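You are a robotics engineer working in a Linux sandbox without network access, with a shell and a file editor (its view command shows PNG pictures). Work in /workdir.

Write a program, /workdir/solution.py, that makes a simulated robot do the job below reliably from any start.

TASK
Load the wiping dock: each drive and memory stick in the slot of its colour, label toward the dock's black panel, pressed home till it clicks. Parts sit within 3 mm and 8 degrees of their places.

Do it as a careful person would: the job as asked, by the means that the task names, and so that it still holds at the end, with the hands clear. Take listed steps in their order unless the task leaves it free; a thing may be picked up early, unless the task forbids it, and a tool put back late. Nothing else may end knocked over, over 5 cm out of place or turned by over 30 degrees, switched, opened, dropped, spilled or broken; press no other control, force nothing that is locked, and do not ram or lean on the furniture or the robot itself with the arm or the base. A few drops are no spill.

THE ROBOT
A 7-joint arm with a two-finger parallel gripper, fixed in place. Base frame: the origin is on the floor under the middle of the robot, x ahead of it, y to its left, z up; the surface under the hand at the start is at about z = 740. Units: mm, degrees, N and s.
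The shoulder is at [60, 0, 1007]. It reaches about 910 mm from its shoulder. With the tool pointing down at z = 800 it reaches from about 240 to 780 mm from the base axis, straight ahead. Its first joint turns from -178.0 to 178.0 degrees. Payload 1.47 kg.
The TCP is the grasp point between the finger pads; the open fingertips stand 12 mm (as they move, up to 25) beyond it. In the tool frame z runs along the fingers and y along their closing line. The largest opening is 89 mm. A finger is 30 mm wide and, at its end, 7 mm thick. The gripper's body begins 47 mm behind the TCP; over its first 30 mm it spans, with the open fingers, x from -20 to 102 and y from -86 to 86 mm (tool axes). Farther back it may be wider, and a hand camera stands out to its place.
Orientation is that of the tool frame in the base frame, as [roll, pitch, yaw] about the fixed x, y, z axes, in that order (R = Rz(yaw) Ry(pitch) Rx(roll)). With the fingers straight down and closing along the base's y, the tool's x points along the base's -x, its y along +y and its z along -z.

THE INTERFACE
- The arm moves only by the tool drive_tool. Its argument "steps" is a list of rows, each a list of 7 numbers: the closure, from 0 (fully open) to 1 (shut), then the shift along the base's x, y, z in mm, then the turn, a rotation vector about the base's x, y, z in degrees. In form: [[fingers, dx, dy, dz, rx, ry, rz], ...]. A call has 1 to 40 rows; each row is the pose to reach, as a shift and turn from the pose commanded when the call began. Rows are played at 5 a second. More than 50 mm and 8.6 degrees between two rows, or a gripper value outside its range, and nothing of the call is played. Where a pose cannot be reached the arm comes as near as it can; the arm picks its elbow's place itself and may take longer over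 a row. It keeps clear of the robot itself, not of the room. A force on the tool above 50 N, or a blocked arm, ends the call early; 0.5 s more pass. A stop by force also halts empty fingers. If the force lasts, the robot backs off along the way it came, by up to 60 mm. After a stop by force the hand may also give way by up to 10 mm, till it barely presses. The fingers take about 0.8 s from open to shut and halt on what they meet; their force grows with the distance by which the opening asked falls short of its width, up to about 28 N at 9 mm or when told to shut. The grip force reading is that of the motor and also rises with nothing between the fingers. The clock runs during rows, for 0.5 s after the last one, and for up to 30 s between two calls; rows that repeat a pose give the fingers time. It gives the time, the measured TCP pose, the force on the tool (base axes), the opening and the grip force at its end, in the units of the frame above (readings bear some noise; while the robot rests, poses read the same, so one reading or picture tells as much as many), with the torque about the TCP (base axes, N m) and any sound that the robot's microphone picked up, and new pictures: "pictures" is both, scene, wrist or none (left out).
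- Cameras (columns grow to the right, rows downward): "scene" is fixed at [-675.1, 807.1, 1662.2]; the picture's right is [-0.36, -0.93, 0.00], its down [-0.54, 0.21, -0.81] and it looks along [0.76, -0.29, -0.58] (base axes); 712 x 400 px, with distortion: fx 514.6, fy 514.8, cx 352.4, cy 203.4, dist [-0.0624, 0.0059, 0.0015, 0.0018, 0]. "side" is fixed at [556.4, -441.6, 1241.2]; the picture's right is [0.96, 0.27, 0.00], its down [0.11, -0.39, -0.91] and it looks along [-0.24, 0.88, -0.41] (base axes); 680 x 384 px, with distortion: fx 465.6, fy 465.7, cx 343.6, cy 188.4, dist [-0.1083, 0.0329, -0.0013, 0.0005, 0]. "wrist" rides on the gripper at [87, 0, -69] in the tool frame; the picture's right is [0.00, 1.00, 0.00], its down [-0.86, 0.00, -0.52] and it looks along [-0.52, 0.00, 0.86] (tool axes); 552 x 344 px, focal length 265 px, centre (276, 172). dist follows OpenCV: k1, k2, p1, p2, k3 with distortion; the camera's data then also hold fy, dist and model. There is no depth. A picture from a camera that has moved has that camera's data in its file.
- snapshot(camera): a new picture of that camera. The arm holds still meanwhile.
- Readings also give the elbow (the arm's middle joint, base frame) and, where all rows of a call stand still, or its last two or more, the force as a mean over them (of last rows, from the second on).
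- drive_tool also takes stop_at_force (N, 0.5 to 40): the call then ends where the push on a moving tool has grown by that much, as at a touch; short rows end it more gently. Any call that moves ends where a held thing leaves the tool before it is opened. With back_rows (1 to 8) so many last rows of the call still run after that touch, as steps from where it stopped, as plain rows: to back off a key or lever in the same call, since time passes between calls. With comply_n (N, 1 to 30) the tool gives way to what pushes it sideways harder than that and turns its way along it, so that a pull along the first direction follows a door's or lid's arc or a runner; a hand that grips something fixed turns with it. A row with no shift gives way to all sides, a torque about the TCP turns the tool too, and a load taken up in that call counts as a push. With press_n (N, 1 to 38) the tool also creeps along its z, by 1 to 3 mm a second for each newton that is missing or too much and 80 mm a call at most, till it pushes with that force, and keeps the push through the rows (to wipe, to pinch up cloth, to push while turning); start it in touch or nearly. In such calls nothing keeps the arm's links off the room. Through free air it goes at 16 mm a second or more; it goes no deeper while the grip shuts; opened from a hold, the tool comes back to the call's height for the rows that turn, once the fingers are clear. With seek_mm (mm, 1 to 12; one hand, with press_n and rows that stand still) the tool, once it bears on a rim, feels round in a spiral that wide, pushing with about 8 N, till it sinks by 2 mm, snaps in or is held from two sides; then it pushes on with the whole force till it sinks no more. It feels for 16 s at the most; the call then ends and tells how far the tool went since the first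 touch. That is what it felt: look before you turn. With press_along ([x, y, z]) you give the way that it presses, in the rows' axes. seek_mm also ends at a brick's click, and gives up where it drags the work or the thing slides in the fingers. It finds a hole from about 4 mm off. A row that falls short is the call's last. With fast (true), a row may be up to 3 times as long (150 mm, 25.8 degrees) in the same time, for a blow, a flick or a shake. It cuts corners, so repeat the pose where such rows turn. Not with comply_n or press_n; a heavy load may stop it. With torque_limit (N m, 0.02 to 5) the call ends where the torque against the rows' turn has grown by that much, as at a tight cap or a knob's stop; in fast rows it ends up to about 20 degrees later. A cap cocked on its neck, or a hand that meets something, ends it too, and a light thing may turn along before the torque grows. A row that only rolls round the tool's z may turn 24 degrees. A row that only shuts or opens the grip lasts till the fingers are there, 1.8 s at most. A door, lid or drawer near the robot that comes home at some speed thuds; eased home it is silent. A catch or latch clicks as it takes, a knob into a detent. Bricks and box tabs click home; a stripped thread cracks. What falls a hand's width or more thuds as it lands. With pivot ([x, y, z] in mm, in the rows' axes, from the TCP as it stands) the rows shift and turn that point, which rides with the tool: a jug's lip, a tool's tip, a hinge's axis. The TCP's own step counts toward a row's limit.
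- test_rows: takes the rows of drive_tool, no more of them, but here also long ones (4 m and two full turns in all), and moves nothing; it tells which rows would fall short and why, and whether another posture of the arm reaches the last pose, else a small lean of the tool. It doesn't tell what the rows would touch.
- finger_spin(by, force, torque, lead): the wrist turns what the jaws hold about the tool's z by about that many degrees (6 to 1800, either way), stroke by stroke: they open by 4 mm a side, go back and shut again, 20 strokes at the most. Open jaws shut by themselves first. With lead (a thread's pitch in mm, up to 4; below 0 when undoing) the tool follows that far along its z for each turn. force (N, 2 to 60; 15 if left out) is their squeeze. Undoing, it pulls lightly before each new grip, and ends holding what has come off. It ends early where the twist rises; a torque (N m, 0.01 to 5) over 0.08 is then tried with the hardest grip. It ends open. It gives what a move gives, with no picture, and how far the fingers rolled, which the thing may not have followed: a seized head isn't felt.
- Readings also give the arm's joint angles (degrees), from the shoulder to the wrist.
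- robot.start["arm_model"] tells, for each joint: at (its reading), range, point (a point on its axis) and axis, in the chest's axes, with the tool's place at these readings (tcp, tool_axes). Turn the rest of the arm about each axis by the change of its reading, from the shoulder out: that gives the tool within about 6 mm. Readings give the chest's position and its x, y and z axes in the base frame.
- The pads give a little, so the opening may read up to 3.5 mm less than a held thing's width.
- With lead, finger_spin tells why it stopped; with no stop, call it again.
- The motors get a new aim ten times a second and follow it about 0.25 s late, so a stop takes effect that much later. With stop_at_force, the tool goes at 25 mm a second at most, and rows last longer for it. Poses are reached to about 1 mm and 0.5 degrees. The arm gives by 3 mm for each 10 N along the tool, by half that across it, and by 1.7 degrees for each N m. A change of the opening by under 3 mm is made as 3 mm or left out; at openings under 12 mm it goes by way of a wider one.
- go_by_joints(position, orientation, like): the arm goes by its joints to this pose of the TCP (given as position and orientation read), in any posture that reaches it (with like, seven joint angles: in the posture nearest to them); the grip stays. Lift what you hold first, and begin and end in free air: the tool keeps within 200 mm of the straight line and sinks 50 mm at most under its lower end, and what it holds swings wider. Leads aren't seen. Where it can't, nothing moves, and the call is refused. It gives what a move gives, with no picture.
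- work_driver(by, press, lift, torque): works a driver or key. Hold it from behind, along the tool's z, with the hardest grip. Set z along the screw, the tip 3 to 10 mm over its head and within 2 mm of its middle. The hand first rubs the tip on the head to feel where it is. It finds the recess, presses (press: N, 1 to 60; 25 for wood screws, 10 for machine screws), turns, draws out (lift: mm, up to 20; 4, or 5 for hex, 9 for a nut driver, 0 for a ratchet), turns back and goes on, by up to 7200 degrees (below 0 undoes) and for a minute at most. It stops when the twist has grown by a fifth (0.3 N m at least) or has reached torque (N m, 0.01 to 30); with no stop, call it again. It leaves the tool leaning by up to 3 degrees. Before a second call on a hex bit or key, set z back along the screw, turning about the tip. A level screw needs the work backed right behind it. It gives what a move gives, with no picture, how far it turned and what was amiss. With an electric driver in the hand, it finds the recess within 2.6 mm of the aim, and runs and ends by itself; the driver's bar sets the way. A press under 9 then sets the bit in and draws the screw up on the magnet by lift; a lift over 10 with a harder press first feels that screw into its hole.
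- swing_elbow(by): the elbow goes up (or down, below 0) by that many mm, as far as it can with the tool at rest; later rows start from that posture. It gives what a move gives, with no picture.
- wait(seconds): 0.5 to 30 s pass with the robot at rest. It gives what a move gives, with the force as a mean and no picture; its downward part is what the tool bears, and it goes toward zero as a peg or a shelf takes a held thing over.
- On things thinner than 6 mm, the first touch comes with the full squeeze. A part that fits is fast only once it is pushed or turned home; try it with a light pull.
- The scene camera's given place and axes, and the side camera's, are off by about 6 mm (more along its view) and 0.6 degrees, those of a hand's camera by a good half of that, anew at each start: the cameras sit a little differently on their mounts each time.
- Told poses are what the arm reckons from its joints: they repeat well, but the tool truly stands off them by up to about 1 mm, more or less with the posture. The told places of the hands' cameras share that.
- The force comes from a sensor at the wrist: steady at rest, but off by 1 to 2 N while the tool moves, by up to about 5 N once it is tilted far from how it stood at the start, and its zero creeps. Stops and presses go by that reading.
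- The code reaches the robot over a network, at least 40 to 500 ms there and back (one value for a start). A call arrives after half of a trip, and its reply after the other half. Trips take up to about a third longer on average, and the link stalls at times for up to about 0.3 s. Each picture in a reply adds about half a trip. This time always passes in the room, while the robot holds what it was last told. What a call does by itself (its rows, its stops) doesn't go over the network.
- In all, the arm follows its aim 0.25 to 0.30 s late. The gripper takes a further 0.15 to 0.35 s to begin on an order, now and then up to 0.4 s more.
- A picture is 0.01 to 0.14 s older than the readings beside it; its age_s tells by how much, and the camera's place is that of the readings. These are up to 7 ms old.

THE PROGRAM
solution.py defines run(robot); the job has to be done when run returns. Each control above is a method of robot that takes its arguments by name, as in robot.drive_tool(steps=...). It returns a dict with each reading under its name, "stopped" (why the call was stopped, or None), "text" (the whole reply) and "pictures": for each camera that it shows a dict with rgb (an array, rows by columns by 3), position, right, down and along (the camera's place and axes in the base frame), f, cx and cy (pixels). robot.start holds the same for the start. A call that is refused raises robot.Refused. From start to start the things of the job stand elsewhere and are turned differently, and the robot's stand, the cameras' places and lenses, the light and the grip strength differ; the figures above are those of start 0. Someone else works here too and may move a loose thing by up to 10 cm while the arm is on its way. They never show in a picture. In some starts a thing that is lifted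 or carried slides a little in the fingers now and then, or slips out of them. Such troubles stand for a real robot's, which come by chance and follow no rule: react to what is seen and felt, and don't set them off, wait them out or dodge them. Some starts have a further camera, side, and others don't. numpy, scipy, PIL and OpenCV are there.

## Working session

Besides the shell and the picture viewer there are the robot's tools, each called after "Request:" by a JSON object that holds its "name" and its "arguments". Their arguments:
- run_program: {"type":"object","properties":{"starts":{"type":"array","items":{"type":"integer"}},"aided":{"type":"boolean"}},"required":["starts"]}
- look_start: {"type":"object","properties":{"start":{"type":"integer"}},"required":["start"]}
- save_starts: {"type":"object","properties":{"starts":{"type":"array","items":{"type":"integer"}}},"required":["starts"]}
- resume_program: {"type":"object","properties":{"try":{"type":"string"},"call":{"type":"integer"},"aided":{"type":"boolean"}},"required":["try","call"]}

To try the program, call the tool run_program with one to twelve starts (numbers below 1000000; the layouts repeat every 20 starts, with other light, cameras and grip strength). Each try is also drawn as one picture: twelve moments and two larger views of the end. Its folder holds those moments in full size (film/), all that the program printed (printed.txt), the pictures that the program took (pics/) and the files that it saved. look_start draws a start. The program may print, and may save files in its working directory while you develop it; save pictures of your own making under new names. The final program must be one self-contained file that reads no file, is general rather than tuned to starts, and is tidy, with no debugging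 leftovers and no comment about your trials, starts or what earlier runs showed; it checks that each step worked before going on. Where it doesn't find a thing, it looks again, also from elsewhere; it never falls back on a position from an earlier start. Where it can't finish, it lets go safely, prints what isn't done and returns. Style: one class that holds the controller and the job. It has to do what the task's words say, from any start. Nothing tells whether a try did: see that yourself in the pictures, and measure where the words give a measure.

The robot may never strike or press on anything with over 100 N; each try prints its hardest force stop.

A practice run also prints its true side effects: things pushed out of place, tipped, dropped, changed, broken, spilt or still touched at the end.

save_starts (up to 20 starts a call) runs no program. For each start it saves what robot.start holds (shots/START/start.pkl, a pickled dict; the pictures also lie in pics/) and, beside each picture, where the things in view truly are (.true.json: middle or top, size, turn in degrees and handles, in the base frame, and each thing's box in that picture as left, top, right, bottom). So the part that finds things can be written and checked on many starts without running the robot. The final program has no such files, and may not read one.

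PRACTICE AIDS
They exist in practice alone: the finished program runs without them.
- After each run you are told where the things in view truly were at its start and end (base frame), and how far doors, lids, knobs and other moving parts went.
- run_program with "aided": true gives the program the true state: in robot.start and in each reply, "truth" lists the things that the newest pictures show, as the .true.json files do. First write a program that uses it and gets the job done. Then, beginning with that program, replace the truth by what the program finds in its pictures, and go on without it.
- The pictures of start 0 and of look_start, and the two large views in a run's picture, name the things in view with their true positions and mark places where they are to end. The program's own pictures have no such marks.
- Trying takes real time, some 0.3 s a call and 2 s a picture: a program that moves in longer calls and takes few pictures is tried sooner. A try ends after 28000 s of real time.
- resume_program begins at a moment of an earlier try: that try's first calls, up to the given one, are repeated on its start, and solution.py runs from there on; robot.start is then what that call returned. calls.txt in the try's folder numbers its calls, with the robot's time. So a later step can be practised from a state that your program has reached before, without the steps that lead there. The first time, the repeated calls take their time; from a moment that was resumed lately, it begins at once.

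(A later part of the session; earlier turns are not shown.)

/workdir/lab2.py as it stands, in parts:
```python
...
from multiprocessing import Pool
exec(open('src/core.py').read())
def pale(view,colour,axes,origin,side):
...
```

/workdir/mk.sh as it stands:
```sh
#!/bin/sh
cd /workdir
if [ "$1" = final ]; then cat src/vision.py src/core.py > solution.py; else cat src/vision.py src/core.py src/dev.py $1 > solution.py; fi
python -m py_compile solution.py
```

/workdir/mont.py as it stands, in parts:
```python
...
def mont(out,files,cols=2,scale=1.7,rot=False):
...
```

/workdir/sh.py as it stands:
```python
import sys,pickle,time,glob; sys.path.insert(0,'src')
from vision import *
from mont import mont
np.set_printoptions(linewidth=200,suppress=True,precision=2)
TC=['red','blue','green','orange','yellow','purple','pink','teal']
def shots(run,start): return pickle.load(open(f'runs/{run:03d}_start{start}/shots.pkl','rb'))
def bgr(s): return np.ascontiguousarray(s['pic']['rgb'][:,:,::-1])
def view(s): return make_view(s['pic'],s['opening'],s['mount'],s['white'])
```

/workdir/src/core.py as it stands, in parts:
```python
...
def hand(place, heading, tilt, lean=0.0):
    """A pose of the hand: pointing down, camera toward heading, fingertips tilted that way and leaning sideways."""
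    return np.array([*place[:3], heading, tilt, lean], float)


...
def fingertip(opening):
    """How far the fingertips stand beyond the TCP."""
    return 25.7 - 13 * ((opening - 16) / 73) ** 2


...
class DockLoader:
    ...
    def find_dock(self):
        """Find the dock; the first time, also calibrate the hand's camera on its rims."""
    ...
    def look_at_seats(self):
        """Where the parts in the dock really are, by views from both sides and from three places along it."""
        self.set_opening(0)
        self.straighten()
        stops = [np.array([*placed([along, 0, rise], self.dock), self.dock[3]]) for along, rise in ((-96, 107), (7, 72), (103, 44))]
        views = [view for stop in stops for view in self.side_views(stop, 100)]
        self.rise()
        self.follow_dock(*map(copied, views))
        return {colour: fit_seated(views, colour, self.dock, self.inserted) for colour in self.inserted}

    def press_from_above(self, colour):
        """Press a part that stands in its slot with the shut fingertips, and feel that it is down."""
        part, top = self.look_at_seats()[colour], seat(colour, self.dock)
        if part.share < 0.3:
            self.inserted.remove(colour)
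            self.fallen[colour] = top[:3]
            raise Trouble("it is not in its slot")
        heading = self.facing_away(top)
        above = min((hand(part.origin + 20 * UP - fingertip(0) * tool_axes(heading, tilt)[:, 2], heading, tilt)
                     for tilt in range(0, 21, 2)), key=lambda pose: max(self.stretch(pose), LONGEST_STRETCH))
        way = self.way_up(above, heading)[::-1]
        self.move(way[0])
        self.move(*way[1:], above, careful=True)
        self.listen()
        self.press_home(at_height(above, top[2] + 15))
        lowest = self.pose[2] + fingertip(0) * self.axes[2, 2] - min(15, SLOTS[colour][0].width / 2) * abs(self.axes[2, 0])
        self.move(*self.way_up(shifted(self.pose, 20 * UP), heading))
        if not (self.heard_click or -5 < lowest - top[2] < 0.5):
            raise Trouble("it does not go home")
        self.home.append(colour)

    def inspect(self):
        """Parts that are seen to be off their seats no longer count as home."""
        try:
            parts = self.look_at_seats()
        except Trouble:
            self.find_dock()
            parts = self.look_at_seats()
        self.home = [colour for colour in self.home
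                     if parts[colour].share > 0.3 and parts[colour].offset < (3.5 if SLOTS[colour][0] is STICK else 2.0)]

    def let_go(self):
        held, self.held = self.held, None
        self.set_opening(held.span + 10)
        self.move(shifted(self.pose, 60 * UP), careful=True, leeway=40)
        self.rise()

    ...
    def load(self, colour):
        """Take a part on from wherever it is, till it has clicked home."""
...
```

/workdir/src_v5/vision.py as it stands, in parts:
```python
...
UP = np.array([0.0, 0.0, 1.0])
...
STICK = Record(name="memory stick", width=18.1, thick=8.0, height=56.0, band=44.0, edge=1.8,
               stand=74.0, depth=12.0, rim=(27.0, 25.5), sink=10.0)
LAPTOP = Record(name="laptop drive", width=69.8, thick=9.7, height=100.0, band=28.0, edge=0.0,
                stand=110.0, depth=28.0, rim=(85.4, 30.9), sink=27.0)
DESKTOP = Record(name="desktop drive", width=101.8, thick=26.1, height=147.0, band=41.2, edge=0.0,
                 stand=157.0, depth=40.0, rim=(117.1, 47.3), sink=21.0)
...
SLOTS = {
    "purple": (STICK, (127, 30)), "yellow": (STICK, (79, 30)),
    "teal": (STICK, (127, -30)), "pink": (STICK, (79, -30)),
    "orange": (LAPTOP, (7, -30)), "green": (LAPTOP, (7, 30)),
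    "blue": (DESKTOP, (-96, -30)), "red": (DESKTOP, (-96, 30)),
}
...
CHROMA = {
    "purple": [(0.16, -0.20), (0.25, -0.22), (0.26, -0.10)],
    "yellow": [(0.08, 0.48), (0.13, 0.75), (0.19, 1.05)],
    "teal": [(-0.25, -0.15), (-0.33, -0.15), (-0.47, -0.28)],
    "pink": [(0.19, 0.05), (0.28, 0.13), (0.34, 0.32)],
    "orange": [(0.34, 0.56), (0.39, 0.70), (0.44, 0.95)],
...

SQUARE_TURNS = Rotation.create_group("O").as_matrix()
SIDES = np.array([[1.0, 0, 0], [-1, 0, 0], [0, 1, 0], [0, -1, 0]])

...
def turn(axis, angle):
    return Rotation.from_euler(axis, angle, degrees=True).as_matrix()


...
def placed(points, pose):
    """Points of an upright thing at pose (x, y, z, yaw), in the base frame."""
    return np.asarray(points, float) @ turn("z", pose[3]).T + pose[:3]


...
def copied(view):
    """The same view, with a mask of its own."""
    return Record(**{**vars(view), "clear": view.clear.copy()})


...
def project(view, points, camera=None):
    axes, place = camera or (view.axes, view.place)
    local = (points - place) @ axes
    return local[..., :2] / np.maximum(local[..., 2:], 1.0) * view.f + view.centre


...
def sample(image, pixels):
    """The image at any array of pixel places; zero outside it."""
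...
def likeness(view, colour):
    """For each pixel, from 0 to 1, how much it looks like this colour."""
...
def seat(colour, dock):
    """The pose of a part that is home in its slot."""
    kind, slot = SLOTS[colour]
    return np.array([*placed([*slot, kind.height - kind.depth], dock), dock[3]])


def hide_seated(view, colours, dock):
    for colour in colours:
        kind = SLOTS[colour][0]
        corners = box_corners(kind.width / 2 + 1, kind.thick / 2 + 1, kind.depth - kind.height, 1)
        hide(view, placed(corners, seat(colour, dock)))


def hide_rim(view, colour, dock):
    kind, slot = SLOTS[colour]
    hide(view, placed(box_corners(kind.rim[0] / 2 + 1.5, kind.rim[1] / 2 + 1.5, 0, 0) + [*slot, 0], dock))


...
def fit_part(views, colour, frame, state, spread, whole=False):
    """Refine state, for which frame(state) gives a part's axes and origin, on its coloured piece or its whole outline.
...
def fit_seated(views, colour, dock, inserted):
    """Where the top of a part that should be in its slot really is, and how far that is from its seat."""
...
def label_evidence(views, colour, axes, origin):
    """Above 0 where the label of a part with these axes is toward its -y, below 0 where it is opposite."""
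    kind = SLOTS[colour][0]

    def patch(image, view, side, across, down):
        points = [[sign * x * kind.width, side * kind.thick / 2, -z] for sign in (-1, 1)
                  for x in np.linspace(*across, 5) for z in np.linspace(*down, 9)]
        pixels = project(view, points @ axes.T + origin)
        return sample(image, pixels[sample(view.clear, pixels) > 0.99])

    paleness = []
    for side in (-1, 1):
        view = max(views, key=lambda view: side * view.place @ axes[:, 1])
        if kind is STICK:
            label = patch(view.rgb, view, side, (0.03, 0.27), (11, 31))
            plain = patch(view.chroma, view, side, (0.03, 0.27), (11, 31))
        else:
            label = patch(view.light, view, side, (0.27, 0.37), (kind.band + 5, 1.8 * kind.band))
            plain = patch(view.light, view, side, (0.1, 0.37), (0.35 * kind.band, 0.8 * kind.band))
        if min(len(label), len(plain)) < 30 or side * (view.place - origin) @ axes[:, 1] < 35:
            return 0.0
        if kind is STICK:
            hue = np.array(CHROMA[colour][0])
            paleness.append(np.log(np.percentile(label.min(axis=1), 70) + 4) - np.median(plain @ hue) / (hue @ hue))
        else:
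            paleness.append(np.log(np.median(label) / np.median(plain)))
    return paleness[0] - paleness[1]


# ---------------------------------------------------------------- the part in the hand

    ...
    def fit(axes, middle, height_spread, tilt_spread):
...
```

```bash
cd /workdir && grep -n "fit_seated" runs/021_start51/log.txt | cut -c1-160 | head -8; grep -A3 "fit_seated" runs/021_start56/log.txt | grep -o "fit_seated \['[a-z]*'\|'share.*" | paste - - | head -8 | cut -c1-150; grep -n "^def fit_seated" -A24 src/vision.py; grep -n "^def hide_rim" -A10 src/vision.py; grep -n "^def hide_seated" -A10 src/vision.py; python - <<'EOF'
from sh import *
S=shots(21,51); ss=[s for s in S if 'look_at_seats' in s['tag']][:6]
mont('pics/a.png',[bgr(s) for s in ss[2:]],2,1.3)
EOF
```

```text
582:   > fit_seated ['yellow'] {'share': np.float64(0.94), 'offset': np.float64(0.22)} 1.5s
583:   > fit_seated ['purple'] {'share': np.float64(1.0), 'offset': np.float64(0.4)} 0.8s
584:   > fit_seated ['pink'] {'share': np.float64(0.0), 'offset': np.float64(0.0)} 0.4s
585:   > fit_seated ['teal'] {'share': np.float64(0.0), 'offset': np.float64(0.0)} 0.1s
586:   > fit_seated ['green'] {'share': np.float64(0.83), 'offset': np.float64(0.19)} 2.3s
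587:   > fit_seated ['orange'] {'share': np.float64(0.97), 'offset': np.float64(0.56)} 2.8s
588:   > fit_seated ['blue'] {'share': np.float64(0.97), 'offset': np.float64(0.58)} 1.5s
589:   > fit_seated ['red'] {'share': np.float64(0.97), 'offset': np.float64(0.51)} 1.3s
fit_seated ['teal'	'share': np.float64(1.0), 'offset': np.float64(1.09)} 1.0s
fit_seated ['pink'	'share': np.float64(1.0), 'offset': np.float64(3.78)} 1.0s
fit_seated ['purple'	'share': np.float64(1.0), 'offset': np.float64(1.49)} 0.8s
fit_seated ['yellow'	'share': np.float64(1.0), 'offset': np.float64(0.32)} 0.9s
fit_seated ['orange'	'share': np.float64(0.98), 'offset': np.float64(0.29)} 0.9s
fit_seated ['green'	'share': np.float64(0.99), 'offset': np.float64(0.45)} 1.0s
fit_seated ['blue'	'share': np.float64(0.91), 'offset': np.float64(0.17)} 1.1s
fit_seated ['teal'	'share': np.float64(1.0), 'offset': np.float64(1.29)} 0.7s
458:def fit_seated(views, colour, dock, inserted):
459-    """Where the top of a part that should be in its slot really is, and how far that is from its seat."""
460-    kind = SLOTS[colour][0]
461-    home = seat(colour, dock)
462-    views = [copied(view) for view in views]
463-    for view in views:
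464-        hide_rim(view, colour, dock)
465-        distance = {other: np.linalg.norm(seat(other, dock)[:2] - view.place[:2]) for other in SLOTS}
466-        hide_seated(view, [other for other in inserted if distance[other] < distance[colour]], dock)
467-
468-    def frame(state):
469-        axes = turn("z", home[3]) @ turn("y", state[3])
470-        return axes, placed(state[:3], home) + kind.height * (axes[:, 2] - UP)
471-
472-    starts = [[0, 0, rise, np.degrees(aside / kind.height)] for rise, aside in product((0, 5, 10), (0, -6, 6, -12, 12))]
473-    state, share = max((fit_part(views, colour, frame, start, np.array([1.5, 1.5, 5, 5])) for start in starts),
474-                       key=lambda fit: fit[1] - 0.005 * abs(fit[0][2]))
475-    origin = frame(state)[1]
476-    return Record(origin=origin, share=share, offset=np.linalg.norm(origin - home[:3]))
477-
478-
479-def label_evidence(views, colour, axes, origin):
480-    """Above 0 where the label of a part with these axes is toward its -y, below 0 where it is opposite."""
481-    kind = SLOTS[colour][0]
482-
222:def hide_rim(view, colour, dock):
223-    kind, slot = SLOTS[colour]
224-    hide(view, placed(box_corners(kind.rim[0] / 2 + 1.5, kind.rim[1] / 2 + 1.5, 0, 0) + [*slot, 0], dock))
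225-
226-
227-def rim_outline(colour):
228-    """Points round a slot's coloured rim, with their outward directions."""
229-    kind, slot = SLOTS[colour]
230-    size = np.array([*kind.rim, 0.0])
231-    points, outward = [], []
232-    for side in SIDES:
215:def hide_seated(view, colours, dock):
216-    for colour in colours:
217-        kind = SLOTS[colour][0]
218-        corners = box_corners(kind.width / 2 + 1, kind.thick / 2 + 1, kind.depth - kind.height, 1)
219-        hide(view, placed(corners, seat(colour, dock)))
220-
221-
222-def hide_rim(view, colour, dock):
223-    kind, slot = SLOTS[colour]
224-    hide(view, placed(box_corners(kind.rim[0] / 2 + 1.5, kind.rim[1] / 2 + 1.5, 0, 0) + [*slot, 0], dock))
225-
```

View /workdir/pics/a.png

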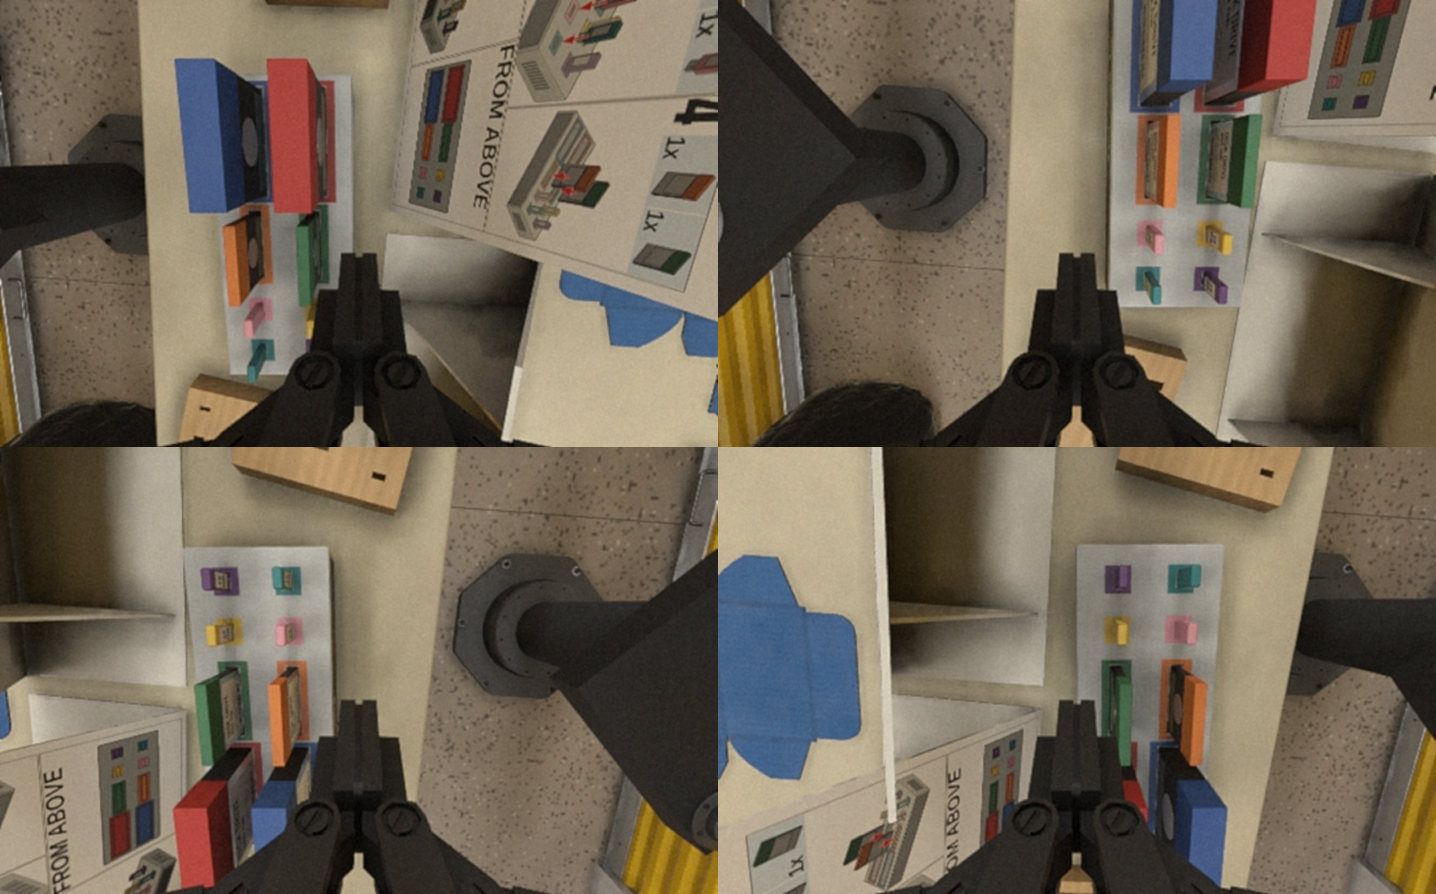

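```bash
cd /workdir && sed -n 352,388p src/vision.py; cat seated.py | head -30; grep -h "label_evidence .* 0.0 0.0s" runs/02[01]*/log.txt | sort | uniq -c
```

```text
def fit_part(views, colour, frame, state, spread, whole=False):
    """Refine state, for which frame(state) gives a part's axes and origin, on its coloured piece or its whole outline.

    spread says how far each value is expected to lie from where it starts.
    Returns the state and the share of the outline in view that agrees with it.
    """
    kind = SLOTS[colour][0]
    start = state = np.array(state, float)

    def outline(view, points, normals, state):
        axes, origin = frame(state)
        points = points @ axes.T + origin
        rounding = kind.edge * view.f / np.maximum((points - view.place) @ view.axes[:, 2], 1.0)
        return project(view, points) + normals * rounding[:, None]

    def residuals(state):
        parts = [((outline(view, points, normals, state) - pixels) * normals).sum(axis=1)
                 for view, points, normals, pixels in edges]
        return np.concatenate(parts + [0.5 * (state - start) / spread])

    for reach in (4, 3, 2):
        edges, in_view = [], 0
        for view in views:
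            points, normals = silhouette(view, kind, kind.band, *frame(state))
            pixels, found, seen = find_edges(view, colour, outline(view, points, normals, state), normals, reach)
            edges.append((view, points[found], normals[found], pixels[found]))
            in_view += seen.sum()
            if whole:
                points, normals = body_outline(view, kind, *frame(state))
                pixels, trust = strongest_edges(view, outline(view, points, normals, state), normals, reach)
                edges.append((view, points[trust > 0.9], normals[trust > 0.9], pixels[trust > 0.9]))
                in_view += len(points)
        if sum(len(e[1]) for e in edges) < 8:
            return start, 0.0
        state = least_squares(residuals, state, loss="cauchy", f_scale=max(0.6, reach / 4)).x
    return state, (abs(residuals(state)[:-len(state)]) < 1.2).sum() / in_view
from sh import *
for st,I in ((0,None),(2,None),(3,range(74,80)),(3,range(90,96))):
    S=shots(14,st); I=I or [i for i,s in enumerate(S) if 'inspect' in s['tag']]
    V=[view(S[i]) for i in I]; d=S[I[0]]['dock']; t=time.time()
    print(st,[(c[:3],((f.origin-seat(c,d)[:3])@turn('z',d[3])).round(1).tolist()) for c in list(SLOTS)[:5] for f in [fit_seated(V,c,d,list(SLOTS))]],round(time.time()-t))
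    # sensitivity: pretend the seat is elsewhere
    for sh_ in ([0,0,-4,0],[*(8*level(d[3])),0]):
        print('   ',sh_[2],[(c[:3],round(f.offset,1).item()) for c in list(SLOTS)[:8] for f in [fit_seated(V,c,d+sh_,list(SLOTS))]])
      2    > label_evidence ['blue'] 0.0 0.0s
      1    > label_evidence ['purple'] 0.0 0.0s
     96    > label_evidence ['red'] 0.0 0.0s
      1    > label_evidence ['teal'] 0.0 0.0s
     10    > label_evidence ['yellow'] 0.0 0.0s
```

```bash
cd /workdir && python - <<'EOF'
p='src/vision.py'; s=open(p).read()
old=s[s.index('def fit_seated('):s.index("    def patch(image, view, side, across, down):")]
new='''def fit_seated(views, colour, dock, inserted):
    """Where the top of a part that should be in its slot really is, or None if it is not there."""
    kind = SLOTS[colour][0]
    home = seat(colour, dock)
    views = [copied(view) for view in views]
    for view in views:
        distance = {other: np.linalg.norm(seat(other, dock)[:2] - view.place[:2]) for other in SLOTS}
        hide_seated(view, [other for other in inserted if distance[other] < distance[colour]], dock)
    top = placed(np.array([[x, 0, -1] for x in np.linspace(-0.3, 0.3, 5)]) * [kind.width, 1, 1], home)
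    shown = np.concatenate([sample(likeness(view, colour), project(view, top))[sample(view.clear, project(view, top)) > 0.99]
                            for view in views])
    for view in views:
        hide_rim(view, colour, dock)

    def frame(state):
        axes = turn("z", home[3]) @ turn("y", state[3])
        return axes, placed(state[:3], home) + kind.height * (axes[:, 2] - UP)

    starts = [[0, 0, rise, np.degrees(aside / kind.height)] for rise, aside in product((0, 5, 10), (0, -6, 6, -12, 12))]
    state, share = max((fit_part(views, colour, frame, start, np.array([1.5, 1.5, 5, 5])) for start in starts),
                       key=lambda fit: fit[1] - 0.005 * abs(fit[0][2]))
    if share > 0.3:
        return frame(state)[1]
    return home[:3] if shown.sum() > 0.85 * len(shown) else None


def label_evidence(views, colour, axes, origin):
    """Above 0 where the label of a part with these axes is toward its -y, below 0 where it is opposite."""
    kind = SLOTS[colour][0]

'''
s=s.replace(old,new)
old=s[s.index("    paleness = []\n"):s.index("# ---------------------------------------------------------------- the part in the hand")]
new='''    evidence = 0.0
    for side in (-1, 1):
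        view = max(views, key=lambda view: side * view.place @ axes[:, 1])
        if kind is STICK:
            label = patch(view.rgb, view, side, (0.03, 0.27), (11, 31))
            plain = patch(view.chroma, view, side, (0.03, 0.27), (11, 31))
        else:
            label = patch(view.light, view, side, (0.27, 0.37), (kind.band + 5, 1.8 * kind.band))
            plain = patch(view.light, view, side, (0.1, 0.37), (0.35 * kind.band, 0.8 * kind.band))
        if min(len(label), len(plain)) < 30 or side * (view.place - origin) @ axes[:, 1] < 60:
            continue
        if kind is STICK:
            hue = np.array(CHROMA[colour][0])
            paleness = np.log(np.percentile(label.min(axis=1), 70) + 4) - np.median(plain @ hue) / (hue @ hue)
        else:
            paleness = np.log(np.median(label) / np.median(plain))
        evidence -= side * (paleness - PALENESS[colour])
    return evidence


'''
s=s.replace(old,new)
s=s.replace('''
SQUARE_TURNS =''','''
# For each colour, the paleness halfway between that of a part's plain face and its labelled one.
PALENESS = {"purple": 4.4, "yellow": 3.1, "teal": 4.5, "pink": 3.6,
            "orange": -0.5, "green": 0.05, "blue": -0.05, "red": -0.2}

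SQUARE_TURNS =''')
open(p,'w').write(s)
p='src/core.py'; s=open(p).read()
s=s.replace('''        """Where the parts in the dock really are, by views''','''        """Where the tops of the parts in the dock really are, by views''')
s=s.replace('''        part, top = self.look_at_seats()[colour], seat(colour, self.dock)
        if part.share < 0.3:''','''        seen, top = self.look_at_seats()[colour], seat(colour, self.dock)
        if seen is None:''')
s=s.replace("above = min((hand(part.origin + 20 * UP - fingertip(0)","above = min((hand(seen + 20 * UP - fingertip(0)")
old=s[s.index("        try:\n            parts = self.look_at_seats()"):s.index("    def let_go(")]
new='''        try:
            tops = self.look_at_seats()
        except Trouble:
            self.find_dock()
            tops = self.look_at_seats()
        self.home = [colour for colour in self.home if tops[colour] is not None
                     and np.linalg.norm(tops[colour] - seat(colour, self.dock)[:3]) < (3.5 if SLOTS[colour][0] is STICK else 2.0)]

'''
s=s.replace(old,new)
open(p,'w').write(s)
EOF
cat > seated2.py <<'EOF'
from sh import *
from multiprocessing import Pool
src=open('src/vision.py').read().replace("    for view in views:\n        hide_rim(view, colour, dock)\n\n    def frame(state):","    return shown.mean()\n    def frame(state):")
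exec(src)
def one(f):
    S=pickle.load(open(f,'rb')); ss=[s for s in S if 'look_at_seats' in s['tag']][:6]
    if len(ss)<6: return []
    V=[view(s) for s in ss]; d=ss[0]['dock']
    return [(c in ss[0]['loaded'],SLOTS[c][0].name,round(float(fit_seated(V,c,d,ss[0]['loaded'])),2)) for c in SLOTS]
R=sum(Pool(2).map(one,sorted(glob.glob('runs/01[5-9]*/shots.pkl')+glob.glob('runs/02*/shots.pkl'))),[])
for k in (STICK,LAPTOP,DESKTOP):
    for p in (True,False): print(k.name,p,sorted(r[2] for r in R if r[:2]==(p,k.name))[::1 if p else -1][:10])
EOF
OMP_NUM_THREADS=1 python seated2.py; OMP_NUM_THREADS=1 python - <<'EOF'
import pickle,numpy as np
R=pickle.load(open('lab2.pkl','rb'))
P={"purple": 4.4, "yellow": 3.1, "teal": 4.5, "pink": 3.6,"orange": -0.5, "green": 0.05, "blue": -0.05, "red": -0.2}
for lo,hi in ((35,60),(60,70),(70,200)):
    e=np.array([(r[3]-P[r[0]])*(1 if r[1] else -1) for r in R if lo<r[2]<=hi]); print(lo,hi,len(e),np.sort(e)[:8].round(2))
EOF
```

```text
memory stick True [0.9, 0.91, 0.99, 1.0, 1.0, 1.0, 1.0, 1.0, 1.0, 1.0]
memory stick False [0.32, 0.32]
laptop drive True [0.9, 0.91, 1.0, 1.0, 1.0, 1.0, 1.0, 1.0, 1.0, 1.0]
laptop drive False [0.0, 0.0, 0.0, 0.0, 0.0, 0.0]
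desktop drive True [1.0, 1.0, 1.0, 1.0, 1.0, 1.0, 1.0, 1.0, 1.0, 1.0]
desktop drive False [0.0, 0.0, 0.0]
35 60 0 []
60 70 6 [0.19 0.21 0.36 0.41 0.7  0.7 ]
70 200 985 [0.22 0.24 0.25 0.26 0.32 0.32 0.33 0.35]
```

```bash
cd /workdir && sed -i 's/shown.sum() > 0.85 \* len(shown)/shown.sum() > 0.7 * len(shown)/' src/vision.py && ./mk.sh
```

```text
(no output)
```

Request:
{"name": "run_program", "arguments": {"starts": [56,78,51,60,61,62], "aided": true}}

```text
start 56: the program ran to its end; ended at 789 s after 470 calls; force stops 0; side effects: none; picture: runs/022_start56/film.png
truly, at the start (base frame, mm): wiping dock middle [290.0, 467.0, 771.0], turned 127.0 degrees; desktop drive middle [96.0, 740.0, 823.0], turned 30.0 degrees; desktop drive middle [131.0, 680.0, 823.0], turned -150.0 degrees; laptop drive middle [516.0, 295.0, 800.0], turned -145.0 degrees; laptop drive middle [551.0, 246.0, 800.0], turned 35.0 degrees; memory stick middle [486.0, 182.0, 786.0], turned -145.0 degrees; memory stick middle [434.0, 255.0, 786.0], turned 35.0 degrees; memory stick middle [512.0, 145.0, 786.0], turned 35.0 degrees; memory stick middle [460.0, 218.0, 786.0], turned -145.0 degrees; stick holder middle [520.0, 237.0, 755.0], turned -55.0 degrees; mailer leaflet middle [650.0, 452.0, 873.0], turned 135.0 degrees
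truly, at the end (base frame, mm): wiping dock middle [290.0, 466.0, 771.0], turned 127.0 degrees; desktop drive middle [323.0, 373.0, 836.0], turned 127.0 degrees; desktop drive middle [371.0, 409.0, 836.0], turned 127.0 degrees; laptop drive middle [261.0, 455.0, 824.0], turned 127.0 degrees; laptop drive middle [309.0, 491.0, 824.0], turned 127.0 degrees; memory stick middle [217.0, 512.0, 818.0], turned 127.0 degrees; memory stick middle [188.0, 550.0, 818.0], turned 127.0 degrees; memory stick middle [265.0, 548.0, 818.0], turned 127.0 degrees; memory stick middle [236.0, 587.0, 818.0], turned 127.0 degrees; drive holder middle [114.0, 710.0, 755.0], turned -60.0 degrees; dock leaflet middle [340.0, 764.0, 873.0], turned -45.0 degrees
truly, parts that move: mailer tuck flap turns from 90 (shut) to 0 (open) degrees: -0 at the start, -0 to -0 on the way, -0 at the end; mailer right lid wing turns from 90 (shut) to 0 (open) degrees: 0 at the start, 0 to 0 on the way, 0 at the end
All eight parts clicked home.
t 789.1 calls 470

start 78: the program ran to its end; ended at 777 s after 486 calls; force stops 0; side effects: none; picture: runs/022_start78/film.png
truly, at the start (base frame, mm): wiping dock middle [336.0, 468.0, 771.0], turned -48.0 degrees; desktop drive middle [109.0, 727.0, 823.0], turned 31.0 degrees; desktop drive middle [144.0, 667.0, 823.0], turned -149.0 degrees; laptop drive middle [549.0, 279.0, 800.0], turned -127.0 degrees; laptop drive middle [597.0, 243.0, 800.0], turned 53.0 degrees; memory stick middle [555.0, 162.0, 786.0], turned -127.0 degrees; memory stick middle [483.0, 216.0, 786.0], turned 53.0 degrees; memory stick middle [591.0, 135.0, 786.0], turned 53.0 degrees; memory stick middle [519.0, 189.0, 786.0], turned -127.0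 degrees; drive holder middle [127.0, 697.0, 755.0], turned -59.0 degrees
truly, at the end (base frame, mm): wiping dock middle [336.0, 468.0, 771.0], turned -48.0 degrees; desktop drive middle [295.0, 559.0, 836.0], turned -49.0 degrees; desktop drive middle [250.0, 520.0, 836.0], turned -48.0 degrees; laptop drive middle [364.0, 482.0, 824.0], turned -48.0 degrees; laptop drive middle [319.0, 443.0, 824.0], turned -48.0 degrees; memory stick middle [411.0, 428.0, 818.0], turned -49.0 degrees; memory stick middle [443.0, 392.0, 818.0], turned -49.0 degrees; memory stick middle [367.0, 388.0, 818.0], turned -49.0 degrees; memory stick middle [398.0, 353.0, 818.0], turned -49.0 degrees; stick holder middle [571.0, 225.0, 755.0], turned -36.0 degrees; mailer leaflet middle [650.0, 452.0, 873.0], turned 135.0 degrees
truly, parts that move: mailer tuck flap turns from 90 (shut) to 0 (open) degrees: -0 at the start, -0 to -0 on the way, -0 at the end
green: it did not come out of its holder
All eight parts clicked home.
t 777.4 calls 486

start 51: the program ran to its end; ended at 791 s after 482 calls; force stops 0; side effects: none; picture: runs/022_start51/film.png
truly, at the start (base frame, mm): wiping dock middle [390.0, 490.0, 771.0], turned -41.0 degrees; desktop drive middle [162.0, 746.0, 823.0], turned 48.0 degrees; desktop drive middle [214.0, 699.0, 823.0], turned -132.0 degrees; laptop drive middle [571.0, 289.0, 800.0], turned -146.0 degrees; laptop drive middle [605.0, 240.0, 800.0], turned 34.0 degrees; memory stick middle [539.0, 177.0, 786.0], turned -146.0 degrees; memory stick middle [488.0, 251.0, 786.0], turned 34.0 degrees; memory stick middle [564.0, 140.0, 786.0], turned 34.0 degrees; memory stick middle [513.0, 214.0, 786.0], turned -146.0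 degrees; drive holder middle [188.0, 722.0, 755.0], turned -42.0 degrees; dock leaflet middle [374.0, 806.0, 873.0], turned -47.0 degrees
truly, at the end (base frame, mm): wiping dock middle [390.0, 490.0, 771.0], turned -41.0 degrees; desktop drive middle [337.0, 575.0, 836.0], turned -40.0 degrees; desktop drive middle [298.0, 529.0, 836.0], turned -41.0 degrees; laptop drive middle [415.0, 508.0, 824.0], turned -40.0 degrees; laptop drive middle [377.0, 462.0, 824.0], turned -41.0 degrees; memory stick middle [470.0, 461.0, 818.0], turned -40.0 degrees; memory stick middle [507.0, 430.0, 818.0], turned -41.0 degrees; memory stick middle [431.0, 415.0, 818.0], turned -41.0 degrees; memory stick middle [468.0, 384.0, 818.0], turned -40.0 degrees; mailer leaflet middle [685.0, 487.0, 873.0], turned 135.0 degrees; dock leaflet middle [374.0, 806.0, 873.0], turned -47.0 degrees; stick holder middle [574.0, 231.0, 755.0], turned -56.0 degrees
truly, parts that move: mailer tuck flap turns from 90 (shut) to 0 (open) degrees: -0 at the start, -0 to -0 on the way, -0 at the end
All eight parts clicked home.
t 790.9 calls 482

start 60: the program ran to its end; ended at 1131 s after 607 calls; force stops 0; side effects: none; picture: runs/022_start60/film.png
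truly, at the start (base frame, mm): wiping dock middle [336.0, 468.0, 771.0], turned 132.0 degrees; desktop drive middle [99.0, 660.0, 823.0], turned 62.0 degrees; desktop drive middle [161.0, 627.0, 823.0], turned -118.0 degrees; laptop drive middle [546.0, 250.0, 800.0], turned -151.0 degrees; laptop drive middle [575.0, 198.0, 800.0], turned 29.0 degrees; memory stick middle [504.0, 141.0, 786.0], turned -151.0 degrees; memory stick middle [460.0, 219.0, 786.0], turned 29.0 degrees; memory stick middle [526.0, 101.0, 786.0], turned 29.0 degrees; memory stick middle [482.0, 180.0, 786.0], turned -151.0 degrees; mailer leaflet middle [650.0, 452.0, 873.0], turned 135.0 degrees; stick holder middle [544.0, 192.0, 755.0], turned -61.0 degrees
truly, at the end (base frame, mm): wiping dock middle [336.0, 468.0, 771.0], turned 132.0 degrees; desktop drive middle [377.0, 377.0, 836.0], turned 132.0 degrees; desktop drive middle [422.0, 417.0, 836.0], turned 132.0 degrees; laptop drive middle [308.0, 454.0, 824.0], turned 131.0 degrees; laptop drive middle [353.0, 494.0, 824.0], turned 132.0 degrees; memory stick middle [261.0, 507.0, 818.0], turned 132.0 degrees; memory stick middle [229.0, 544.0, 818.0], turned 132.0 degrees; memory stick middle [288.0, 524.0, 811.0], turned 151.0 degrees; memory stick middle [274.0, 584.0, 818.0], turned 132.0 degrees; drive holder middle [130.0, 643.0, 755.0], turned -28.0 degrees; dock leaflet middle [331.0, 768.0, 873.0], turned -43.0 degrees
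truly, parts that move: mailer right lid wing turns from 90 (shut) to 0 (open) degrees: 0 at the start, 0 to 0 on the way, 0 at the end; mailer lid turns from 90 (shut) to 0 (open) degrees: -0 at the start, -0 to -0 on the way, -0 at the end; mailer left lid wing turns from 90 (shut) to 0 (open) degrees: 0 at the start, 0 to 0 on the way, 0 at the end; mailer tuck flap turns from 90 (shut) to 0 (open) degrees: -0 at the start, -0 to -0 on the way, -0 at the end
pink: the arm fell short of a pose
pink: the arm fell short of a pose
pink: the arm fell short of a pose
pink: the arm fell short of a pose
pink: the fingers do not get round it
pink: the fingers do not get round it
pink: the fingers do not get round it
pink: the fingers do not get round it
Not done: pink memory stick
t 1131.1 calls 607

start 61: the program ran to its end; ended at 750 s after 468 calls; force stops 0; side effects: none; picture: runs/022_start61/film.png
truly, at the start (base frame, mm): wiping dock middle [286.0, 507.0, 771.0], turned -48.0 degrees; desktop drive middle [14.0, 721.0, 823.0], turned 57.0 degrees; desktop drive middle [73.0, 682.0, 823.0], turned -123.0 degrees; laptop drive middle [490.0, 295.0, 800.0], turned -113.0 degrees; laptop drive middle [545.0, 271.0, 800.0], turned 67.0 degrees; memory stick middle [524.0, 183.0, 786.0], turned -113.0 degrees; memory stick middle [441.0, 218.0, 786.0], turned 67.0 degrees; memory stick middle [566.0, 165.0, 786.0], turned 67.0 degrees; memory stick middle [483.0, 200.0, 786.0], turned -113.0 degrees; stick holder middle [524.0, 248.0, 755.0], turned -23.0 degrees; mailer leaflet middle [615.0, 487.0, 873.0], turned 135.0 degrees
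truly, at the end (base frame, mm): wiping dock middle [286.0, 507.0, 771.0], turned -48.0 degrees; desktop drive middle [244.0, 597.0, 836.0], turned -48.0 degrees; desktop drive middle [199.0, 557.0, 836.0], turned -48.0 degrees; laptop drive middle [313.0, 521.0, 824.0], turned -48.0 degrees; laptop drive middle [269.0, 481.0, 824.0], turned -48.0 degrees; memory stick middle [362.0, 468.0, 818.0], turned -48.0 degrees; memory stick middle [394.0, 433.0, 818.0], turned -48.0 degrees; memory stick middle [317.0, 428.0, 818.0], turned -48.0 degrees; memory stick middle [350.0, 392.0, 818.0], turned -47.0 degrees; mailer leaflet middle [615.0, 487.0, 873.0], turned 135.0 degrees; stick holder middle [525.0, 248.0, 755.0], turned -23.0 degrees
truly, parts that move: mailer tuck flap turns from 90 (shut) to 0 (open) degrees: -0 at the start, -0 to -0 on the way, -0 at the end
All eight parts clicked home.
t 749.9 calls 468

start 62: the program ran to its end; ended at 831 s after 473 calls; force stops 0; side effects: none; picture: runs/022_start62/film.png
truly, at the start (base frame, mm): wiping dock middle [348.0, 471.0, 771.0], turned -72.0 degrees; desktop drive middle [137.0, 718.0, 823.0], turned 43.0 degrees; desktop drive middle [185.0, 667.0, 823.0], turned -137.0 degrees; laptop drive middle [570.0, 318.0, 800.0], turned -124.0 degrees; laptop drive middle [620.0, 284.0, 800.0], turned 56.0 degrees; memory stick middle [582.0, 202.0, 786.0], turned -124.0 degrees; memory stick middle [507.0, 252.0, 786.0], turned 56.0 degrees; memory stick middle [619.0, 176.0, 786.0], turned 56.0 degrees; memory stick middle [544.0, 227.0, 786.0], turned -124.0 degrees; stick holder middle [595.0, 265.0, 755.0], turned -34.0 degrees
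truly, at the end (base frame, mm): wiping dock middle [348.0, 471.0, 771.0], turned -72.0 degrees; desktop drive middle [346.0, 570.0, 836.0], turned -72.0 degrees; desktop drive middle [289.0, 551.0, 836.0], turned -72.0 degrees; laptop drive middle [379.0, 473.0, 824.0], turned -72.0 degrees; laptop drive middle [322.0, 454.0, 824.0], turned -72.0 degrees; memory stick middle [402.0, 404.0, 818.0], turned -72.0 degrees; memory stick middle [417.0, 358.0, 818.0], turned -72.0 degrees; memory stick middle [345.0, 384.0, 818.0], turned -72.0 degrees; memory stick middle [360.0, 340.0, 818.0], turned -71.0 degrees; stick holder middle [595.0, 265.0, 755.0], turned -34.0 degrees; mailer leaflet middle [685.0, 487.0, 873.0], turned 135.0 degrees
truly, parts that move: mailer tuck flap turns from 90 (shut) to 0 (open) degrees: -0 at the start, -0 to -0 on the way, -0 at the end
All eight parts clicked home.
t 831.4 calls 473
```

```bash
cd /workdir; OMP_NUM_THREADS=1 python story.py 22 60 | cut -c1-170 | head -30; n=$(grep -n "TROUBLE pink" runs/022_start60/log.txt | head -1 | cut -d: -f1); sed -n "$((n-7)),$((n+5))p" runs/022_start60/log.txt | sed 's/work\/load_all\/_load2\///' | cut -c1-330
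```

```text
  !! pink the arm fell short of a pose @#99 carry/go_low [310 496 876] [132 12 0] F[0 0 0]
  !! pink the arm fell short of a pose @#104 carry/go_low [310 498 877] [132 13 0] F[-1 0 0]
  !! pink the arm fell short of a pose @#109 carry/go_low [309 497 875] [131 13 0] F[0 0 0]
  !! pink the arm fell short of a pose @#112 carry/go_low [310 498 890] [131 13 -1] F[0 1 0]
    #140 recover/put_down/let_go [311 497 848] [131 13 -1] F[0 0 0]
  look pink [288 524 811 90 -101] shot57
  !! pink the fingers do not get round it @#370 stand_up/grasp/push [289 524 828] [-137 0 0] F[0 1 4]
  look pink [288 524 811 90 -101] shot61
  !! pink the fingers do not get round it @#394 stand_up/grasp/push [288 524 830] [-137 -5 0] F[0 1 7]
  look pink [288 524 811 90 151] shot85
  !! pink the fingers do not get round it @#550 stand_up/grasp/push [289 523 827] [-137 0 0] F[-1 -1 5]
  look pink [288 524 811 90 151] shot89
  !! pink the fingers do not get round it @#574 stand_up/grasp/push [289 524 827] [-137 0 0] F[-1 -1 5]
95 195.7 carry/go_low/move 17 [456.6, 331.5, 872.0] [-179.8, -14.0, 131.4] F [-0.6, 0.2, -0.2] T [0.0, -0.08, 0.01] op 8.8 28.2 J [153, -109, -28, -76]  
96 SNAP 23 carry/measure_grip [([456.0, 332.0, 853.0], 131.0, 0, [825.0, 881.0])]
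   > fit_held ['pink'] {'grip': array([ 1.03,  0.33, -7.82, 12.22]), 'score': np.float64(0.74)} 1.5s
   > fit_dock [] {'pose': array([335.59, 468.42, 802.4 , 131.54]), 'support': np.int64(110), 'in_view': np.int64(110)} 0.1s
97 203.5 carry/go_low/move 20 [380.0, 417.7, 875.9] [179.9, -13.6, 131.9] F [-0.2, 0.1, 0.0] T [0.0, -0.04, 0.01] op 8.8 27.7 J [166, -110, -28, -64]  
98 208.4 carry/go_low/move 20 [311.3, 495.3, 876.6] [179.9, -12.6, 131.8] F [-0.1, 0.2, 0.3] T [-0.01, -0.04, 0.02] op 8.8 28.1 J [175, -91, -62, -35]  ['out of reach, approached as far as the arm can: row 18 (row 18: joint 1 at its end (1 is a']
99 209.4 carry/go_low/move 6 [309.9, 495.6, 876.4] [179.8, -12.5, 131.8] F [0.0, -0.3, -0.2] T [0.05, -0.02, 0.01] op 8.8 27.9 J [175, -91, -63, -34]  ['out of reach, approached as far as the arm can: row 1 (row 1: joint 1 at its end (1 is at ']
TROUBLE pink the arm fell short of a pose
100 210.5 work/load_all/recover/move 2 [310.0, 495.2, 901.4] [179.9, -12.5, 131.8] F [-0.2, 0.1, -0.4] T [0.0, -0.03, 0.0] op 8.8 27.7 J [175, -88, -60, -35]  
101 SNAP 24 work/load_all/recover/measure_grip [([310.0, 496.0, 883.0], 132.0, 2, [854.0, 911.0])]
   > fit_held ['pink'] {'grip': array([ 0.09,  0.35, -8.45, 13.25]), 'score': np.float64(0.79)} 2.3s
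===== pink
102 214.7 carry/go_low/move 6 [310.5, 495.8, 874.2] [-179.7, -13.5, 131.5] F [-0.3, 0.6, 0.0] T [-0.07, -0.06, 0.02] op 8.8 27.7 J [175, -91, -62, -34]  
```

```bash
cd /workdir && grep -E "^[0-9]+ [0-9.]+ |=====" runs/022_start60/log.txt | sed -n 1,100p | sed 's/work\/load_all\/_load2\///' | sed -E 's/ F \[.*J / J /' | cut -c1-150 | awk '!/push/' | tail -48; cat > jmax.py <<'EOF'
import sys,re,glob,numpy as np
for f in sorted(sum((glob.glob(f'runs/{r}_start*/log.txt') for r in sys.argv[1:]),[])):
    J=np.array([eval(m) for m in re.findall(r" J (\[.*?\])",open(f).read())]); print(f[5:-8],J[:,0].min(),J[:,0].max(),abs(J[:,1]).max(),abs(J[:,2]).max(),abs(J[:,3]).max(),end=' | ')
EOF
python jmax.py 020 021 022
```

```text
41 85.5 pick/take/set_opening 3 [481.8, 179.6, 804.6] [-179.8, -13.8, 28.7] J [37, -13, 12, -15]  
42 87.4 lift/move 6 [481.6, 179.9, 831.6] [-179.9, -14.0, 28.7] J [38, -15, 7, -12]  
44 90.2 lift/move 2 [481.5, 179.8, 832.5] [-179.9, -14.0, 28.7] J [38, -15, 7, -12]  
45 96.1 carry/go_low/move 20 [473.2, 230.6, 890.3] [179.9, -14.1, 16.4] J [39, -9, -7, 19]  
46 100.8 carry/go_low/move 20 [464.3, 287.4, 878.4] [180.0, -14.0, -42.5] J [53, -13, -16, 93]  
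47 103.5 carry/go_low/move 9 [457.1, 330.7, 878.4] [-180.0, -14.0, -48.4] J [55, -11, -14, 102]  
49 112.0 carry/go_low/move 20 [379.1, 418.0, 871.9] [179.7, -14.2, -48.3] J [63, -6, -14, 114]  
50 117.5 carry/go_low/move 20 [300.6, 507.4, 872.1] [179.9, -14.6, -48.4] J [71, -2, -13, 124]  
51 121.4 carry/go_low/move 14 [249.8, 564.8, 872.1] [179.8, -15.3, -48.4] J [76, 0, -13, 129]  
52 122.5 insert/move 2 [250.0, 565.2, 871.8] [-179.8, -15.0, -48.5] J [76, 0, -13, 130]  
54 126.7 insert/enter/move 7 [271.9, 585.6, 867.7] [-179.8, -15.0, -48.5] J [75, -1, -13, 127]  
70 140.7 insert/press_home/ease_off 1 [272.3, 584.7, 836.8] [-179.6, -14.5, -48.5] J [75, -1, -13, 128]  
71 141.6 insert/press_home/ease_off 1 [272.3, 584.7, 836.8] [-179.6, -14.5, -48.5] J [75, -1, -13, 128]  
72 142.4 insert/press_home/ease_off 1 [272.4, 584.8, 836.8] [-179.8, -14.5, -48.4] J [75, -1, -13, 128]  
73 144.3 insert/let_go/set_opening 3 [272.6, 582.5, 834.3] [179.8, -14.8, -48.3] J [75, -1, -13, 128]  
74 147.6 insert/let_go/move 12 [272.7, 582.4, 894.8] [179.8, -14.8, -48.3] J [75, -1, -12, 126]  
75 149.8 insert/let_go/rise/move 8 [260.0, 548.5, 1085.4] [179.8, -14.8, -48.3] J [76, -1, -12, 121]  
===== pink
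76 151.5 pick/set_opening 3 [260.1, 548.5, 1085.0] [179.8, -14.8, -48.3] J [76, -1, -12, 121]  
77 155.8 pick/locate/side_views/move 18 [434.4, 165.7, 1045.5] [-179.9, -19.9, 28.3] J [63, -33, -24, 14]  
79 158.2 pick/locate/side_views/move 8 [530.2, -11.7, 1045.3] [179.8, -20.2, 28.5] J [65, -59, -24, -12]  
81 160.5 pick/move 5 [526.4, 102.0, 1085.1] [-179.7, -14.2, 28.3] J [73, -54, -16, -4]  
82 161.8 pick/move 3 [526.1, 100.5, 1048.0] [179.8, -13.8, 28.0] J [72, -54, -16, -4]  
84 164.3 pick/move 8 [526.8, 100.8, 859.3] [-179.9, -14.1, 28.3] J [80, -68, 27, -37]  
86 165.8 pick/move 3 [525.3, 101.5, 849.1] [-180.0, -13.9, 23.3] J [80, -67, 29, -34]  
87 168.5 pick/move 9 [525.1, 100.6, 804.8] [179.9, -13.9, 22.9] J [67, -52, 44, -44]  
88 170.1 pick/take/set_opening 3 [525.1, 100.6, 804.9] [179.9, -13.9, 22.9] J [67, -52, 44, -44]  
89 172.0 lift/move 6 [525.0, 101.0, 831.0] [180.0, -14.0, 23.3] J [73, -60, 35, -38]  
91 175.1 lift/move 2 [525.1, 101.0, 831.0] [179.9, -14.0, 23.3] J [73, -60, 35, -38]  
92 181.5 carry/go_low/move 20 [516.7, 129.7, 920.2] [179.9, -13.9, 23.3] J [83, -66, -14, 2]  
93 186.3 carry/go_low/move 20 [494.0, 206.0, 920.2] [179.9, -14.0, 68.1] J [109, -84, -6, -41]  
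94 191.2 carry/go_low/move 20 [479.2, 256.0, 884.6] [-179.7, -14.1, 114.6] J [137, -104, -22, -71]  
95 195.7 carry/go_low/move 17 [456.6, 331.5, 872.0] [-179.8, -14.0, 131.4] J [153, -109, -28, -76]  
97 203.5 carry/go_low/move 20 [380.0, 417.7, 875.9] [179.9, -13.6, 131.9] J [166, -110, -28, -64]  
98 208.4 carry/go_low/move 20 [311.3, 495.3, 876.6] [179.9, -12.6, 131.8] J [175, -91, -62, -35]  ['out of reach, approached as far as the arm can: ro
99 209.4 carry/go_low/move 6 [309.9, 495.6, 876.4] [179.8, -12.5, 131.8] J [175, -91, -63, -34]  ['out of reach, approached as far as the arm can: row
100 210.5 work/load_all/recover/move 2 [310.0, 495.2, 901.4] [179.9, -12.5, 131.8] J [175, -88, -60, -35]  
===== pink
102 214.7 carry/go_low/move 6 [310.5, 495.8, 874.2] [-179.7, -13.5, 131.5] J [175, -91, -62, -34]  
104 218.2 carry/go_low/move 9 [309.6, 497.6, 876.7] [-179.8, -13.4, 131.5] J [175, -92, -60, -35]  ['out of reach, approached as far as the arm can: r
105 219.2 work/load_all/recover/move 2 [309.4, 497.5, 902.1] [-179.8, -13.4, 131.5] J [175, -90, -58, -36]  
===== pink
107 223.1 carry/go_low/move 6 [309.0, 497.4, 874.9] [179.5, -13.3, 131.1] J [175, -93, -61, -34]  
109 226.4 carry/go_low/move 9 [309.2, 497.4, 875.1] [179.6, -13.2, 131.1] J [175, -92, -61, -34]  ['out of reach, approached as far as the arm can: ro
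110 227.4 work/load_all/recover/move 2 [309.0, 498.0, 900.0] [179.5, -13.3, 131.1] J [175, -90, -59, -34]  
===== pink
112 230.7 carry/go_low/move 6 [310.2, 497.5, 890.3] [179.3, -12.8, 131.2] J [175, -90, -62, -34]  ['out of reach, approached as far as the arm can: ro
113 231.7 work/load_all/recover/move 2 [310.5, 497.6, 915.3] [179.3, -12.8, 131.2] J [175, -88, -60, -34]  
020_start42 -12 115 54 34 174 | 020_start43 10 119 66 27 123 | 020_start44 -11 176 130 42 143 | 020_start45 10 114 94 50 139 | 020_start46 11 142 104 35 158 | 020_start47 9 90 43 37 138 | 021_start48 7 113 58 30 122 | 021_start49 -17 131 108 81 167 | 021_start50 12 101 49 34 140 | 021_start51 -18 96 69 58 124 | 021_start52 23 176 118 41 132 | 021_start53 5 159 120 44 141 | 021_start54 18 153 125 50 152 | 021_start55 2 153 123 49 145 | 021_start56 9 126 64 57 141 | 021_start57 -34 103 55 35 160 | 021_start58 6 124 66 54 143 | 021_start59 2 116 65 46 124 | 022_start51 20 96 47 32 124 | 022_start56 -29 109 76 46 141 | 022_start60 21 176 110 70 147 | 022_start61 18 144 128 38 132 | 022_start62 15 155 131 44 150 | 022_start78 3 176 130 60 142 | 
```

```bash
cd /workdir && sed -n 94,98p runs/022_start60/calls.txt | cut -c1-120; cat > solution.py <<'EOF'
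import numpy as np
def run(robot):
    def show(r): print(r['t'],r['position'],r['orientation'],[round(j) for j in r['joint angles']],r['elbow'],r['opening'],r['stopped'],[l for l in r['text'].split('\n') if 'elbow' in l and l[:6]!='elbow:'])
    show(robot.start)
    for i in range(3):
        try: show(robot.swing_elbow(by=300))
        except robot.Refused as e: print(e)
    for i in range(2):
        show(robot.drive_tool(steps=[[1,-4*k,4.4*k,0.5,0,0,0] for k in range(1,21)],stop_at_force=10))
EOF
```

```text
94 191.2 s drive_tool
95 195.7 s drive_tool
96 195.8 s snapshot
97 203.5 s drive_tool
98 208.4 s drive_tool
```

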